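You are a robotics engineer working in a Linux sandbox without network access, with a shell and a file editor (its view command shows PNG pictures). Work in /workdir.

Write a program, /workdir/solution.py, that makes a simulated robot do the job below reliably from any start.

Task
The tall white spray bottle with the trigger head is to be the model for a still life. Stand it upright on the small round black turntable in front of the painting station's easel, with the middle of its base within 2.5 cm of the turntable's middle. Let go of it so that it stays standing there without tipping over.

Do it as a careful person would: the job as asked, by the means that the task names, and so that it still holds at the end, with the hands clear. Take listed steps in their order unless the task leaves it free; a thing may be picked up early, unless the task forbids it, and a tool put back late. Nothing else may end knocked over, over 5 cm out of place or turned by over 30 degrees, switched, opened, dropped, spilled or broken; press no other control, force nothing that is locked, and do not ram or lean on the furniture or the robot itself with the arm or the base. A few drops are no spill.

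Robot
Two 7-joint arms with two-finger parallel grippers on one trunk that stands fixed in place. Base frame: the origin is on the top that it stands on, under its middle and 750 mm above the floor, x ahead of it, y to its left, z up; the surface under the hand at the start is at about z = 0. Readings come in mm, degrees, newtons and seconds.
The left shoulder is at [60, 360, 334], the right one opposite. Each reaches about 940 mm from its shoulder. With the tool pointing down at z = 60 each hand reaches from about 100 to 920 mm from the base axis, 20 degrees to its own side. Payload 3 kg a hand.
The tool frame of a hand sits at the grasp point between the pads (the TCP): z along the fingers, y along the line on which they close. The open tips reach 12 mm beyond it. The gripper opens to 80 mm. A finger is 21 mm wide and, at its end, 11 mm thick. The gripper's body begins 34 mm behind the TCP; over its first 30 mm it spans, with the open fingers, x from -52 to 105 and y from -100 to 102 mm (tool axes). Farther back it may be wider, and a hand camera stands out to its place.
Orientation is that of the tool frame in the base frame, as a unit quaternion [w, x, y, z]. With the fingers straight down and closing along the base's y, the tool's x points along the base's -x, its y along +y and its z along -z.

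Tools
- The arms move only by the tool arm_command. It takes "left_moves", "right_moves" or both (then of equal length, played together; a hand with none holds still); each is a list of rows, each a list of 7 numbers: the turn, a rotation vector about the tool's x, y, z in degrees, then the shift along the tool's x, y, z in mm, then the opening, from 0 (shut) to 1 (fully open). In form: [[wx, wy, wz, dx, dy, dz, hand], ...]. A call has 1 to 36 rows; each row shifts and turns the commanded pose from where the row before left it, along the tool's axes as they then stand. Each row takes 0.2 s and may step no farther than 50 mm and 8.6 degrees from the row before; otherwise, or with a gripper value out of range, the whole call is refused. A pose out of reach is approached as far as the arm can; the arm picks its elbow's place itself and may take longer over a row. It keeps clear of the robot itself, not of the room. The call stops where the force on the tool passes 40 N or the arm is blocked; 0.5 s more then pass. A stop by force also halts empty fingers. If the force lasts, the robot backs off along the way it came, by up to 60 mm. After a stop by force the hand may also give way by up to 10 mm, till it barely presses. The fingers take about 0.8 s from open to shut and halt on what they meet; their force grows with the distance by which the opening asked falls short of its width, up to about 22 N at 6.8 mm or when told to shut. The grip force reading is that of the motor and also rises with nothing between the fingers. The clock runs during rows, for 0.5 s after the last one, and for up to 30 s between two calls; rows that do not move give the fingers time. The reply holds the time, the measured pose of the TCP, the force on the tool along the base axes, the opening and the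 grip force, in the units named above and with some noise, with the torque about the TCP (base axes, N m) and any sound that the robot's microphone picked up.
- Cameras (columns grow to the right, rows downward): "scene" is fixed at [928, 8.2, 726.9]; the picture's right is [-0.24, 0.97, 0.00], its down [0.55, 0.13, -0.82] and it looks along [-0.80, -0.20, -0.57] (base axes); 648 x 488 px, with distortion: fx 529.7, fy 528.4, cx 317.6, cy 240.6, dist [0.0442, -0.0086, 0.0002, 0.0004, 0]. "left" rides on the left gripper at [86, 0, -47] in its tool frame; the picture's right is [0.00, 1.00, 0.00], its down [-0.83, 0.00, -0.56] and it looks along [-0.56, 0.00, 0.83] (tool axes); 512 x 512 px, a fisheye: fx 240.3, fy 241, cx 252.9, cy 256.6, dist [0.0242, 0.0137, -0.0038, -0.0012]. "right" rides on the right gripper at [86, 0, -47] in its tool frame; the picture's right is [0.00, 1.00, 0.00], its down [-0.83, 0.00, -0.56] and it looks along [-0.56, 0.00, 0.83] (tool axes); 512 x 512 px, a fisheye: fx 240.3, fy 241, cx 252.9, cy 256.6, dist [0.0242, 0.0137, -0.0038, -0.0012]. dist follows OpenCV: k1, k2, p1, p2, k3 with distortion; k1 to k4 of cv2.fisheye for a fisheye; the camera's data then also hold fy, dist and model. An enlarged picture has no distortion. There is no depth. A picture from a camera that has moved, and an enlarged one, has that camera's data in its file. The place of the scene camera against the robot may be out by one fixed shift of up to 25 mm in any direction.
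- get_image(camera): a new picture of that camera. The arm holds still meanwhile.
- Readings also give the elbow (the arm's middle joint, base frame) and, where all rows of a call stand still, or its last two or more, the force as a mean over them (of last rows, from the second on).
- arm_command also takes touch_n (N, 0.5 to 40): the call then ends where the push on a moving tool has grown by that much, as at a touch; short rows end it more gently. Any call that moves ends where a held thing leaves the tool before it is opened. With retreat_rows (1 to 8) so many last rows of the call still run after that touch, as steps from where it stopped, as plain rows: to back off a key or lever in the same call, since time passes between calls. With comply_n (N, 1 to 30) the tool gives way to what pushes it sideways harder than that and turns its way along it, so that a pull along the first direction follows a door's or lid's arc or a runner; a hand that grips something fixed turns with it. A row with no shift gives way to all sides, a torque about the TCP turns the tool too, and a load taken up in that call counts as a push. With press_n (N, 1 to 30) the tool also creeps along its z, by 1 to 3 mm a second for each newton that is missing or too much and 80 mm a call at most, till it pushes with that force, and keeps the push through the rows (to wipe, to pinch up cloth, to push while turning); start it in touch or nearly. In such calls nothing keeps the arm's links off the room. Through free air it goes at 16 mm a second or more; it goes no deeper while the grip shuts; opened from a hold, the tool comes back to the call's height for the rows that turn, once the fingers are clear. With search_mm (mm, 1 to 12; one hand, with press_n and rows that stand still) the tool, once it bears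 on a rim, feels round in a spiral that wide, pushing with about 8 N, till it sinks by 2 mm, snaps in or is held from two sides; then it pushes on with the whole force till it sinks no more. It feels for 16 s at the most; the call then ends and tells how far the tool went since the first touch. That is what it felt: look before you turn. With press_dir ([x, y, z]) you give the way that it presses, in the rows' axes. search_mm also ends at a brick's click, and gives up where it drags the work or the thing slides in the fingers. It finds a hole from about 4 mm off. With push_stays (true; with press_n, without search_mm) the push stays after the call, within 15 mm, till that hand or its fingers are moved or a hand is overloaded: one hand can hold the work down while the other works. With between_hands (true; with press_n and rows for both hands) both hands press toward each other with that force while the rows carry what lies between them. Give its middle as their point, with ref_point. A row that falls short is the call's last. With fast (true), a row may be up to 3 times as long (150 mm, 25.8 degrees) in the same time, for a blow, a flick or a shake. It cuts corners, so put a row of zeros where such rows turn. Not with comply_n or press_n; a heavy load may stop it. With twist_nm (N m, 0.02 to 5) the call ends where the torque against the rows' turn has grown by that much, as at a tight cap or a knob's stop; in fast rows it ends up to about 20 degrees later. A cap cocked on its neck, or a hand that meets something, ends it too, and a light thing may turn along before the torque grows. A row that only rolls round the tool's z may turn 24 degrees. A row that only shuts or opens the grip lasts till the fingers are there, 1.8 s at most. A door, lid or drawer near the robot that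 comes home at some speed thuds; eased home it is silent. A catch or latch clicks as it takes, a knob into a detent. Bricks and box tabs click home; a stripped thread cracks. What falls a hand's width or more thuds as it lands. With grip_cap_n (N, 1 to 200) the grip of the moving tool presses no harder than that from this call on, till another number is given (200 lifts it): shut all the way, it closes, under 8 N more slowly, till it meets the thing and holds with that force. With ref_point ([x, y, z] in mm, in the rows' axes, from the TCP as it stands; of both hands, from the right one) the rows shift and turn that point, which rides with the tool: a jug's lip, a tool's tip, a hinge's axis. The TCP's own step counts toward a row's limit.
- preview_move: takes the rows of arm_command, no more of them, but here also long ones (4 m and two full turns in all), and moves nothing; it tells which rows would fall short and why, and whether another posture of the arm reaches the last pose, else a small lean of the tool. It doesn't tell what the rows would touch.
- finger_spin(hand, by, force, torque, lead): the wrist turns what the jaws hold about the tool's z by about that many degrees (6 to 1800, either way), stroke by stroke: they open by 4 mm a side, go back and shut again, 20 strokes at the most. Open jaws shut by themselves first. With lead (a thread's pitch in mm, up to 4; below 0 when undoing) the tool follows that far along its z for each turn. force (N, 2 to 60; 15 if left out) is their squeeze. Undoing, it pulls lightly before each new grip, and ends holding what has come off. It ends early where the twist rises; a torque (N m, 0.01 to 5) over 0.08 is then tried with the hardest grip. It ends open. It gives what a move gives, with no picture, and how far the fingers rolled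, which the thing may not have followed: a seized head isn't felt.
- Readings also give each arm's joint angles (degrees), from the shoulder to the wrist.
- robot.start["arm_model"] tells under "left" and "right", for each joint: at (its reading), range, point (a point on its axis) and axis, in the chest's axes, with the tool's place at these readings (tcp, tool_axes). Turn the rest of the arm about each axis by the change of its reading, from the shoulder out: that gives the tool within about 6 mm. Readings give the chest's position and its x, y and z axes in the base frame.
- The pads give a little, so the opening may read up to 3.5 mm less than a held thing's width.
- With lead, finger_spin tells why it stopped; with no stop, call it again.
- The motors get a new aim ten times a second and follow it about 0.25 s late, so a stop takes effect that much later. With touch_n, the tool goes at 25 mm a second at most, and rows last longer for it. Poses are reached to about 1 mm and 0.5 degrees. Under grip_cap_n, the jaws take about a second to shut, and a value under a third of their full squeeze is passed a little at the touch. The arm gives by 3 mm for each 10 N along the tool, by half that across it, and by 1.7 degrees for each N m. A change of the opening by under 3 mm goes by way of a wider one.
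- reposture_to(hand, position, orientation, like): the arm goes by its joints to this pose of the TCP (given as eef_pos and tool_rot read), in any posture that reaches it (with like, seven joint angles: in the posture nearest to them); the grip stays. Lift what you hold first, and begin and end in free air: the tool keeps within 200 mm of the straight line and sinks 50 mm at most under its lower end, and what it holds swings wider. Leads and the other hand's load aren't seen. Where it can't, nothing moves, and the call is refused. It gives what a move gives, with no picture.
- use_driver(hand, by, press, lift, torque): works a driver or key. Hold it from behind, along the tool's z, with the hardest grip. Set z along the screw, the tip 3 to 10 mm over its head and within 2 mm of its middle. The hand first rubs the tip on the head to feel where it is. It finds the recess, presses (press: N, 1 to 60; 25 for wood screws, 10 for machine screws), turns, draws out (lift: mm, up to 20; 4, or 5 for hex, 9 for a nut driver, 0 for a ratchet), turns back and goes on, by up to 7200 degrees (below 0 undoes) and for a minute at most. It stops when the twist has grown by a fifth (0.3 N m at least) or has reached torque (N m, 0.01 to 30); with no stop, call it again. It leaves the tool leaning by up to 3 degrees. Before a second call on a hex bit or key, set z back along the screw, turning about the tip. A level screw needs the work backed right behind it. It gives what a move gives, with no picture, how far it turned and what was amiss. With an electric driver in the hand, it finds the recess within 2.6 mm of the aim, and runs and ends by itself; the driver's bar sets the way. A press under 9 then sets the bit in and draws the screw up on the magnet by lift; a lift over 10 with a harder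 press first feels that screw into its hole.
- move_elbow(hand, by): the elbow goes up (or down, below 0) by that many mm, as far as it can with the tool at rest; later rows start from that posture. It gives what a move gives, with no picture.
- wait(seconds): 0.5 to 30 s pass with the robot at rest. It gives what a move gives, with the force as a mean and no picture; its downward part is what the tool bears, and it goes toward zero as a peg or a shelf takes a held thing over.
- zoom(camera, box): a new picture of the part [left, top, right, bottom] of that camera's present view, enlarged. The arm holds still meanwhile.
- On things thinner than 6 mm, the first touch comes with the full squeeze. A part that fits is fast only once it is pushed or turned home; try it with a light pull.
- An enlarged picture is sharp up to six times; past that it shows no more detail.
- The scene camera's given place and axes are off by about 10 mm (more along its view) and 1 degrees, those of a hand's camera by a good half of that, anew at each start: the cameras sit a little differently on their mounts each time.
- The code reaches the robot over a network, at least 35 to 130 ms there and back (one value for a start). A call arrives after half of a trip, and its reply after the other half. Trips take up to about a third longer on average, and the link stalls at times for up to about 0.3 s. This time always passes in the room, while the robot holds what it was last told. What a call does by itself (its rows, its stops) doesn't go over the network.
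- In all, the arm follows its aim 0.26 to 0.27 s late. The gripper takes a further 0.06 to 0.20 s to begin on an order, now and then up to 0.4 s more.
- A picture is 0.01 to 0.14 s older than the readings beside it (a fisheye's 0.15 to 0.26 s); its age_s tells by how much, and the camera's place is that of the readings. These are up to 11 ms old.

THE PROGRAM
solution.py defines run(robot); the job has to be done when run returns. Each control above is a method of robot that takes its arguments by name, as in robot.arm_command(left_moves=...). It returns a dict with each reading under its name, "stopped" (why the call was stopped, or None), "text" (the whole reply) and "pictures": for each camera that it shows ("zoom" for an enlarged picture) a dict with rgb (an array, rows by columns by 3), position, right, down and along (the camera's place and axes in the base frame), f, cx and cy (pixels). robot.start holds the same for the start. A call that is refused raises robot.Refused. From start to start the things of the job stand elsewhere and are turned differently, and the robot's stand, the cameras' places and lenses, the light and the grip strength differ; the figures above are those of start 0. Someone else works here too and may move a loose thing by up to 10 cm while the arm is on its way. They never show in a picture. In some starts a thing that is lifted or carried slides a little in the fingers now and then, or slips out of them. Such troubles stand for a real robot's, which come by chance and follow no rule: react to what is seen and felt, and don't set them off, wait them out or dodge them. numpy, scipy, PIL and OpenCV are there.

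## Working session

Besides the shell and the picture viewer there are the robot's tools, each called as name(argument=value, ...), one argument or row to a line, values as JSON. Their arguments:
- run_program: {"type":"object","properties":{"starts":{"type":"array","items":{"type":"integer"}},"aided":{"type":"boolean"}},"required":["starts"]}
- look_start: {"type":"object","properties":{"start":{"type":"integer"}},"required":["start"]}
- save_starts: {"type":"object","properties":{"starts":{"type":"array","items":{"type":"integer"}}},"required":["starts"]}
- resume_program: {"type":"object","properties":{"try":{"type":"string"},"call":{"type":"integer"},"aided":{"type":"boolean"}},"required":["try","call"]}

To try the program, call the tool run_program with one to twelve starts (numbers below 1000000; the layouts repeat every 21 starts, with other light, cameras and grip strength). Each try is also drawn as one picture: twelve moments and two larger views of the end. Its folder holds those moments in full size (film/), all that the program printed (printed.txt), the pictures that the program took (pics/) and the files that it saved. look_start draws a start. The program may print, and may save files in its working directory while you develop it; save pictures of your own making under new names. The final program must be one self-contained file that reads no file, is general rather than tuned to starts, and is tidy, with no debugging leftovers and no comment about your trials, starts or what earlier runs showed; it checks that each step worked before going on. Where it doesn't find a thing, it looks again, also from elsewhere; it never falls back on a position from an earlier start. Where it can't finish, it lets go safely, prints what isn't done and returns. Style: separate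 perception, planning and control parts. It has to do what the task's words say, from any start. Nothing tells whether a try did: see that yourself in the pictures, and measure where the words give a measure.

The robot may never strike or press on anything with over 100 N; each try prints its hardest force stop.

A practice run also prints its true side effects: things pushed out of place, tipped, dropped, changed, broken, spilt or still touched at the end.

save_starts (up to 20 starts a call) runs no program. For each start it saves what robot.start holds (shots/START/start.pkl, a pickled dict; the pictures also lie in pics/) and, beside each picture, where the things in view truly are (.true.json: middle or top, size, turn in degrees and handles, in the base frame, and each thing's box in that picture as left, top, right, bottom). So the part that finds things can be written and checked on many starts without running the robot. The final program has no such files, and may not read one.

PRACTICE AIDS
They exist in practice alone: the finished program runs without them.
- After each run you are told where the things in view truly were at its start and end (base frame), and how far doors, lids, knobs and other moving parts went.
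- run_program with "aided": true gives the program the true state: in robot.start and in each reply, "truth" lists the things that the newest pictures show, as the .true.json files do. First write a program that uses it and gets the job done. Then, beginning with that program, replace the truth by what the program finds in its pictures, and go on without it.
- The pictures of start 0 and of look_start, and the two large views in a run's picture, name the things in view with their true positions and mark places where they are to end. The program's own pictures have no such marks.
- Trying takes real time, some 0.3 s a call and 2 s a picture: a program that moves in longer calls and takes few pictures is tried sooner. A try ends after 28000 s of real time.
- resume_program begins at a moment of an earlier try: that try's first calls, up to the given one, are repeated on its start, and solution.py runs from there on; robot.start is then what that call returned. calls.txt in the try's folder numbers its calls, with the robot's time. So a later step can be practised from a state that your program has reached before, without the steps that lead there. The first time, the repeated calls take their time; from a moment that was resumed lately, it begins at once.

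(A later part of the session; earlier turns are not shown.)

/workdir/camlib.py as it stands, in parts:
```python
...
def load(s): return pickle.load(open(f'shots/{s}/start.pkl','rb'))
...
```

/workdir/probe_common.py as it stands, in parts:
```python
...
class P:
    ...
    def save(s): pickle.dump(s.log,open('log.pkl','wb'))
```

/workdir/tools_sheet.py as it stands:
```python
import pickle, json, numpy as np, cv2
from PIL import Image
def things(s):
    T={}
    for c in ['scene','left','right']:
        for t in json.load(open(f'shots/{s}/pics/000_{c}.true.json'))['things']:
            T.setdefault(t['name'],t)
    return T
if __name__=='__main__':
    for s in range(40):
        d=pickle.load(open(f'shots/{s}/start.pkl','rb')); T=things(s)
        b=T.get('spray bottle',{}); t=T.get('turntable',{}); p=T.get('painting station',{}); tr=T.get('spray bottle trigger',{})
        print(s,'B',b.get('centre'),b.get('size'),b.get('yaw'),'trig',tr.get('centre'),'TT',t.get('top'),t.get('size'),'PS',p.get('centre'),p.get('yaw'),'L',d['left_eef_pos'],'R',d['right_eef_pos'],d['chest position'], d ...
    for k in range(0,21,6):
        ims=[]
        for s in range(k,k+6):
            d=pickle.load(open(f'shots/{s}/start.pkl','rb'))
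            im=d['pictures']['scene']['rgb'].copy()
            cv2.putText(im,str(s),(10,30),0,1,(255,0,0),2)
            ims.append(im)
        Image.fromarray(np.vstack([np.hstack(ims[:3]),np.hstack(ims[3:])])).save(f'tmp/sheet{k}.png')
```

run_program(
  starts=[1,3,16],
  aided=true,
)

```text
start 1: the program ran to its end; ended at 57 s after 56 calls; force stops 0; side effects: none; picture: runs/011_start1/film.png
truly, at the start (base frame, mm): spray bottle middle [13.0, -149.0, 135.0], turned -90.0 degrees; turntable top [436.0, -82.0, 65.0], turned -90.0 degrees; canvas panel middle [627.0, -129.0, 220.0], turned -105.0 degrees; black selector knob middle [694.0, -239.0, 320.0], turned to 160.0 degrees (shut 0.0, open 280.0); painting station middle [544.0, -158.0, 182.0], turned -105.0 degrees; white jog knob middle [655.0, -225.0, 118.0], turned to -0.0 degrees (shut -90.0, open 90.0); black turntable middle [436.0, -82.0, 63.0], turned to -0.0 degrees (shut 0.0, open 360.0); rinse glass middle [385.0, -274.0, 29.0], turned -105.0 degrees; paint brush middle [577.0, -377.0, 3.0], turned 18.0 degrees
truly, at the end (base frame, mm): spray bottle middle [438.0, -79.0, 200.0], turned -174.0 degrees; turntable top [436.0, -82.0, 65.0], turned -90.0 degrees; spray bottle trigger middle [475.0, -75.0, 290.0], turned to -0.0 degrees (shut 0.0, open 20.0); canvas panel middle [627.0, -129.0, 220.0], turned -105.0 degrees; black turntable middle [436.0, -82.0, 63.0], turned to -0.2 degrees (shut 0.0, open 360.0); painting station middle [544.0, -158.0, 182.0], turned -105.0 degrees; rinse glass middle [385.0, -274.0, 29.0], turned -105.0 degrees; paint brush middle [577.0, -377.0, 3.0], turned 18.0 degrees
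truly, parts that move: black selector knob turns from 0 (shut) to 280 (open) degrees: 160 at the start, 160 to 160 on the way, 160 at the end; white jog knob turns from -90 (shut) to 90 (open) degrees: -0 at the start, -0 to -0 on the way, -0 at the end; black turntable turns from 0 (shut) to 360 (open) degrees: -0 at the start, -0.2 to -0 on the way, -0.2 at the end; spray bottle trigger turns from 0 (shut) to 20 (open) degrees: -0 at the start, -0 to -0 on the way, -0 at the end
2.2 l [522. -80. 520.  -0.   0.] [-1.1, -0.4, -0.7] [-0.01, 0.03, 0.03] 80.2  
4.5 r [ 335. -446.  520.   -0.    0.] [-0.4, 0.2, 0.2] [-0.01, 0.01, 0.03] 80.0  
8.1 r [ 419. -535.  479.   80.    0.] [-0.2, -0.3, 0.0] [0.01, 0.03, 0.0] 80.0  
12.7 l [418. 540. 480. -80.  -0.] [0.7, 0.9, -0.6] [0.01, 0.02, -0.01] 80.2  
   TRUE [13.0, -149.0, 135.0] -90.0 0 [0.0, 270.0]
19.5 r [  81. -155.  196. -180.  -90.] [0.5, 0.3, 0.3] [-0.01, 0.0, 0.0] 43.9  
21.0 r [  84. -152.  194. -180.  -90.] [-0.5, 0.9, 0.2] [0.0, 0.01, 0.01] 43.9  
23.7 r [  14. -152.  194. -180.  -90.] [0.3, -0.6, -0.2] [0.0, 0.03, -0.06] 43.9  
28.6 r [  15. -154.  246. -180.  -90.] [-0.6, 0.5, -7.9] [-0.03, -0.01, 0.01] 29.7  
   TRUE [14.0, -151.0, 188.0] -89.0 1 [52.0, 323.0]
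31.0 r [  15. -151.  299. -180.  -90.] [0.6, 0.1, -7.9] [-0.01, 0.01, 0.02] 29.7  
   TRUE [13.0, -149.0, 241.0] -89.0 0 [106.0, 376.0]
33.5 r [  64. -143.  298.  169.  -90.] [-0.5, 0.4, -7.0] [-0.04, -0.01, -0.01] 29.7  
   TRUE [63.0, -140.0, 240.0] -100.0 0 [105.0, 375.0]
36.0 r [ 120. -133.  299.  158.  -90.] [0.4, 0.0, -8.0] [-0.03, -0.01, 0.0] 29.7  
   TRUE [120.0, -129.0, 241.0] -111.0 0 [106.0, 376.0]
38.5 r [ 173. -128.  296.  146.  -90.] [-0.5, -0.2, -8.1] [-0.02, 0.0, -0.02] 29.7  
   TRUE [173.0, -124.0, 238.0] -123.0 1 [103.0, 373.0]
41.0 r [ 226. -117.  299.  135.  -90.] [0.3, 0.0, -7.4] [0.01, 0.0, 0.02] 29.7  
   TRUE [227.0, -114.0, 241.0] -134.0 0 [106.0, 376.0]
43.5 r [ 276. -108.  299.  124.  -90.] [1.0, 0.2, -7.0] [0.03, -0.04, -0.02] 29.4  
   TRUE [278.0, -105.0, 237.0] -145.0 1 [102.0, 372.0]
45.9 r [ 331. -100.  296.  113.  -90.] [-0.8, -0.7, -7.8] [-0.05, -0.02, 0.02] 29.4  
   TRUE [333.0, -98.0, 235.0] -155.0 1 [99.0, 370.0]
48.5 r [384. -93. 298. 101. -90.] [-0.7, 0.0, -7.7] [-0.04, 0.01, 0.02] 29.4  
   TRUE [386.0, -91.0, 236.0] -167.0 1 [101.0, 371.0]
51.0 r [435. -83. 299.  90. -90.] [0.3, 0.2, -7.8] [-0.01, 0.03, 0.0] 29.4  
   TRUE [437.0, -80.0, 237.0] -174.0 0 [102.0, 372.0]
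53.8 r [436. -82. 262.  90. -90.] [0.0, -0.8, -4.9] [-0.08, -0.04, -0.03] 29.4 stopped in row 10 (right hand): the force on the tool changed by as much as was asked; the commanded pose now lies on the row's line, as far along as the tool got 
57.2 r [ 435. -153.  262.   90.  -90.] [-0.2, 0.0, -0.2] [-0.02, -0.01, -0.02] 43.8  
   TRUE [438.0, -79.0, 200.0] -174.0 0 [65.0, 335.0]

start 3: the program ran to its end; ended at 50 s after 53 calls; force stops 0; side effects: none; picture: runs/011_start3/film.png
truly, at the start (base frame, mm): spray bottle middle [35.0, 143.0, 135.0], turned -90.0 degrees; turntable top [436.0, 218.0, 65.0], turned -90.0 degrees; canvas panel middle [627.0, 171.0, 220.0], turned -105.0 degrees; painting station middle [544.0, 142.0, 182.0], turned -105.0 degrees; black turntable middle [436.0, 218.0, 63.0], turned to -0.0 degrees (shut 0.0, open 360.0); rinse glass middle [385.0, 26.0, 29.0], turned -105.0 degrees; paint brush middle [577.0, -77.0, 3.0], turned 18.0 degrees; spray bottle trigger middle [35.0, 180.0, 225.0], turned to -0.0 degrees (shut 0.0, open 20.0)
truly, at the end (base frame, mm): spray bottle middle [427.0, 213.0, 200.0], turned -36.0 degrees; turntable top [436.0, 218.0, 65.0], turned -90.0 degrees; spray bottle trigger middle [397.0, 234.0, 290.0], turned to -0.0 degrees (shut 0.0, open 20.0); canvas panel middle [627.0, 171.0, 220.0], turned -105.0 degrees; black turntable middle [436.0, 218.0, 63.0], turned to -0.3 degrees (shut 0.0, open 360.0); painting station middle [544.0, 142.0, 182.0], turned -105.0 degrees; rinse glass middle [385.0, 26.0, 29.0], turned -105.0 degrees; paint brush middle [577.0, -77.0, 3.0], turned 18.0 degrees
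truly, parts that move: black turntable turns from 0 (shut) to 360 (open) degrees: -0 at the start, -0.3 to -0 on the way, -0.3 at the end; spray bottle trigger turns from 0 (shut) to 20 (open) degrees: -0 at the start, -0 to -0 on the way, -0 at the end
1.9 l [323. 457. 521.  -0.   0.] [0.7, 0.2, 0.5] [0.01, 0.0, 0.0] 80.0  
4.0 r [556.  82. 520.  -0.   0.] [-0.5, 0.0, -1.1] [0.0, -0.02, 0.0] 80.1  
7.5 l [419. 540. 478. -80.   0.] [0.2, 0.1, 0.1] [-0.01, 0.02, 0.0] 80.0  
12.0 r [ 418. -539.  479.   80.    0.] [0.1, 0.2, 0.2] [0.01, 0.0, -0.01] 80.1  
   TRUE [35.0, 143.0, 135.0] -90.0 0 [0.0, 270.0]
17.9 l [107. 140. 196. 180. -90.] [0.1, 0.3, 0.0] [-0.02, 0.0, -0.01] 44.1  
19.4 l [105. 140. 194. 180. -90.] [-0.7, 1.6, -0.2] [-0.01, 0.01, 0.01] 44.1  
22.0 l [ 34. 140. 192. 180. -90.] [0.9, 0.4, 0.0] [0.02, 0.04, -0.04] 44.1  
26.9 l [ 34. 140. 245. 180. -90.] [-0.3, 0.2, -7.2] [0.0, -0.03, 0.01] 30.4  
   TRUE [32.0, 143.0, 189.0] -89.0 1 [53.0, 324.0]
29.0 l [  34.  138.  298. -180.  -90.] [-0.3, 0.4, -7.2] [-0.02, 0.02, 0.0] 30.4  
   TRUE [33.0, 141.0, 242.0] -89.0 1 [106.0, 377.0]
31.2 l [  91.  151.  296. -173.  -90.] [-0.7, 0.1, -7.5] [-0.01, -0.03, -0.01] 30.4  
   TRUE [89.0, 154.0, 240.0] -82.0 1 [104.0, 375.0]
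33.4 l [ 149.  162.  297. -166.  -90.] [-0.1, 0.3, -2.3] [0.05, -0.07, 0.02] 29.6  
   TRUE [139.0, 162.0, 234.0] -75.0 0 [99.0, 369.0]
35.5 l [ 206.  172.  296. -159.  -89.] [0.4, 0.0, -2.5] [0.02, -0.07, -0.01] 29.6  
   TRUE [196.0, 171.0, 233.0] -68.0 0 [98.0, 368.0]
37.7 l [ 264.  186.  298. -151.  -90.] [-1.0, 0.0, -2.2] [0.05, -0.09, -0.03] 29.6  
   TRUE [254.0, 183.0, 235.0] -60.0 0 [100.0, 370.0]
39.9 l [ 320.  195.  296. -145.  -90.] [-1.1, -0.2, -1.9] [0.04, -0.06, 0.0] 29.6  
   TRUE [311.0, 191.0, 234.0] -50.0 0 [99.0, 369.0]
42.1 l [ 379.  206.  297. -137.  -90.] [0.0, -0.2, -1.5] [0.04, -0.06, -0.02] 29.4  
   TRUE [371.0, 202.0, 234.0] -42.0 0 [99.0, 369.0]
44.3 l [ 435.  216.  298. -130.  -90.] [-0.2, -0.6, -8.1] [0.08, 0.02, 0.01] 29.4  
   TRUE [428.0, 211.0, 236.0] -36.0 0 [100.0, 371.0]
47.1 l [ 434.  217.  262. -130.  -90.] [0.5, 0.4, -6.0] [0.04, -0.02, 0.01] 29.4 stopped in row 10 (left hand): the force on the tool changed by as much as was asked; the commanded pose now lies on the row's line, as far along as the tool got 
50.4 l [ 478.  271.  262. -130.  -90.] [0.3, 0.4, -0.2] [-0.03, 0.03, 0.0] 43.7  
   TRUE [427.0, 213.0, 200.0] -36.0 0 [65.0, 335.0]

start 16: the program ran to its end; ended at 52 s after 53 calls; force stops 0; side effects: none; picture: runs/011_start16/film.png
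truly, at the start (base frame, mm): spray bottle middle [110.0, -88.0, 135.0], turned -90.0 degrees; turntable top [436.0, 118.0, 65.0], turned -90.0 degrees; black selector knob middle [694.0, -39.0, 320.0], turned to 160.0 degrees (shut 0.0, open 280.0); canvas panel middle [627.0, 71.0, 220.0], turned -105.0 degrees; white jog knob middle [655.0, -25.0, 118.0], turned to -0.0 degrees (shut -90.0, open 90.0); red start button middle [682.0, -40.0, 111.0], slid to -0.0 (shut 0.0, open 3.0); paint brush middle [577.0, -177.0, 3.0], turned 18.0 degrees; rinse glass middle [385.0, -74.0, 29.0], turned -105.0 degrees; painting station middle [544.0, 42.0, 182.0], turned -105.0 degrees; black turntable middle [436.0, 118.0, 63.0], turned to -0.0 degrees (shut 0.0, open 360.0); spray bottle trigger middle [110.0, -52.0, 225.0], turned to -0.0 degrees (shut 0.0, open 20.0)
truly, at the end (base frame, mm): spray bottle middle [438.0, 123.0, 200.0], turned -171.0 degrees; turntable top [436.0, 118.0, 65.0], turned -89.0 degrees; spray bottle trigger middle [475.0, 129.0, 290.0], turned to -0.0 degrees (shut 0.0, open 20.0); canvas panel middle [627.0, 71.0, 220.0], turned -105.0 degrees; black turntable middle [436.0, 118.0, 63.0], turned to 0.8 degrees (shut 0.0, open 360.0); painting station middle [544.0, 42.0, 182.0], turned -105.0 degrees; rinse glass middle [385.0, -74.0, 29.0], turned -105.0 degrees; paint brush middle [577.0, -177.0, 3.0], turned 18.0 degrees
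truly, parts that move: black selector knob turns from 0 (shut) to 280 (open) degrees: 160 at the start, 160 to 160 on the way, 160 at the end; white jog knob turns from -90 (shut) to 90 (open) degrees: -0 at the start, -0 to -0 on the way, -0 at the end; red start button slides from 0 (shut) to 3 (open) mm: -0 at the start, -0 to -0 on the way, -0 at the end; black turntable turns from 0 (shut) to 360 (open) degrees: -0 at the start, -0 to 0.8 on the way, 0.8 at the end; spray bottle trigger turns from 0 (shut) to 20 (open) degrees: -0 at the start, -0 to -0 on the way, -0 at the end
2.0 l [586. 329. 520.  -0.   0.] [0.8, -0.2, 0.4] [0.0, -0.04, -0.01] 79.6  
4.3 r [ 509. -192.  520.   -0.    0.] [-0.9, -0.5, 0.5] [0.0, 0.03, -0.01] 80.0  
7.9 l [420. 540. 480. -80.  -0.] [0.6, -0.4, 0.6] [-0.03, 0.01, 0.01] 79.6  
11.4 r [ 419. -540.  480.   80.    0.] [0.4, 0.5, 0.0] [0.0, -0.03, 0.02] 80.0  
   TRUE [110.0, -88.0, 135.0] -90.0 0 [0.0, 270.0]
17.4 r [ 177.  -92.  196. -180.  -90.] [0.0, 1.3, -0.1] [-0.01, -0.01, -0.02] 44.3  
19.0 r [ 180.  -92.  194. -180.  -90.] [0.0, 1.3, 0.5] [-0.01, -0.02, 0.0] 44.3  
21.6 r [110. -91. 194. 180. -90.] [1.0, 0.3, -0.5] [-0.02, 0.02, -0.01] 44.3  
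26.6 r [109. -91. 246. 180. -90.] [0.3, -0.3, -1.8] [-0.02, -0.03, -0.02] 29.2  
   TRUE [107.0, -88.0, 183.0] -88.0 0 [48.0, 318.0]
28.8 r [111. -91. 300. 180. -90.] [0.3, 0.1, -7.8] [0.0, -0.06, 0.0] 29.2  
   TRUE [109.0, -88.0, 237.0] -88.0 0 [102.0, 373.0]
31.3 r [157. -61. 299. 167. -90.] [-1.1, 0.9, -8.5] [0.03, -0.04, 0.0] 29.2  
   TRUE [155.0, -58.0, 236.0] -101.0 0 [101.0, 372.0]
33.8 r [204. -31. 299. 154. -90.] [0.1, 0.5, -8.4] [0.0, 0.0, 0.0] 29.2  
   TRUE [203.0, -27.0, 237.0] -114.0 0 [102.0, 372.0]
36.2 r [250.  -2. 299. 141. -90.] [0.1, -0.1, -7.7] [-0.01, -0.01, -0.02] 29.2  
   TRUE [250.0, 1.0, 236.0] -127.0 0 [101.0, 371.0]
38.7 r [296.  28. 299. 128. -90.] [1.2, 1.0, -7.6] [-0.02, 0.0, -0.02] 29.2  
   TRUE [297.0, 32.0, 236.0] -140.0 0 [101.0, 371.0]
41.1 r [343.  58. 299. 115. -90.] [-0.5, 0.5, -8.3] [-0.05, 0.0, 0.05] 29.4  
   TRUE [343.0, 62.0, 236.0] -148.0 0 [101.0, 371.0]
43.6 r [391.  87. 299. 103. -90.] [0.1, 0.7, -7.8] [-0.01, -0.03, 0.0] 29.4  
   TRUE [392.0, 91.0, 236.0] -161.0 0 [101.0, 371.0]
46.1 r [435. 118. 300.  90. -90.] [0.0, 0.3, -8.2] [0.01, -0.02, 0.0] 29.4  
   TRUE [438.0, 123.0, 237.0] -172.0 0 [101.0, 372.0]
48.9 r [436. 118. 262.  90. -91.] [-0.8, 0.2, -4.9] [-0.04, -0.03, -0.03] 29.4 stopped in row 10 (right hand): the force on the tool changed by as much as was asked; the commanded pose now lies on the row's line, as far along as the tool got 
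52.3 r [435.  49. 262.  90. -91.] [-1.3, -0.4, 0.8] [0.02, -0.01, -0.02] 44.4  
   TRUE [438.0, 123.0, 200.0] -171.0 0 [65.0, 335.0]
```

```bash
cd /workdir; python - <<'E'
from camlib import *
ims=[]
for s in (0,21):
    d=load(s); row=[cv2.resize(d['pictures']['scene']['rgb'],(680,512)),d['pictures']['left']['rgb'],d['pictures']['right']['rgb']]
    ims.append(np.hstack(row)); print(d['left_eef_pos'],d['right_eef_pos'],d['pictures']['scene']['position'])
Image.fromarray(np.vstack(ims)).save('tmp/v.png')
from tools_sheet import things
for s in (0,14,19):
    print(s,{k:(v.get('centre') or v.get('top')) for k,v in things(s).items()})
E
```

```text
[482.4, -53.5, 439.6] [383.4, -490.2, 404.1] [928.    8.2 726.9]
[568.0, -101.8, 362.2] [397.2, -495.2, 356.0] [-490.9 -695.7 1002.5]
0 {'spray bottle': [332.0, -429.0, 135.0], 'turntable': [225.0, 109.0, 65.0], 'spray bottle trigger': [306.0, -404.0, 225.0], 'black selector knob': [518.0, 181.0, 320.0], 'mode switch': [495.0, 165.0, 162.0], 'canvas panel': [393.0, 211.0, 220.0], 'white jog knob': [481.0, 163.0, 118.0], 'red start button': [511.0, 172.0, 111.0], 'motor power switch': [482.0, 165.0, 97.0], 'painting station': [354.0, 132.0, 182.0], 'paint brush': [533.0, 0.0, 3.0], 'rinse glass': [324.0, -63.0, 29.0]}
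14 {'spray bottle': [-109.0, -79.0, 135.0], 'turntable': [386.0, 118.0, 65.0], 'black selector knob': [644.0, -39.0, 320.0], 'mode switch': [617.0, -33.0, 162.0], 'canvas panel': [577.0, 71.0, 220.0], 'white jog knob': [605.0, -25.0, 118.0], 'red start button': [632.0, -40.0, 111.0], 'painting station': [494.0, 42.0, 182.0], 'paint brush': [527.0, -177.0, 3.0], 'black turntable': [386.0, 118.0, 63.0]}
19 {'spray bottle': [247.0, -320.0, 135.0], 'turntable': [436.0, 118.0, 65.0], 'black selector knob': [694.0, -39.0, 320.0], 'canvas panel': [627.0, 71.0, 220.0], 'spray bottle trigger': [247.0, -283.0, 225.0], 'white jog knob': [655.0, -25.0, 118.0], 'painting station': [544.0, 42.0, 182.0], 'red start button': [682.0, -40.0, 111.0], 'black turntable': [436.0, 118.0, 63.0], 'rinse glass': [385.0, -74.0, 29.0], 'mixing cup': [600.0, -600.0, 26.0], 'paint brush': [577.0, -177.0, 3.0], 'flat brush': [320.0, -585.0, 4.0]}
```

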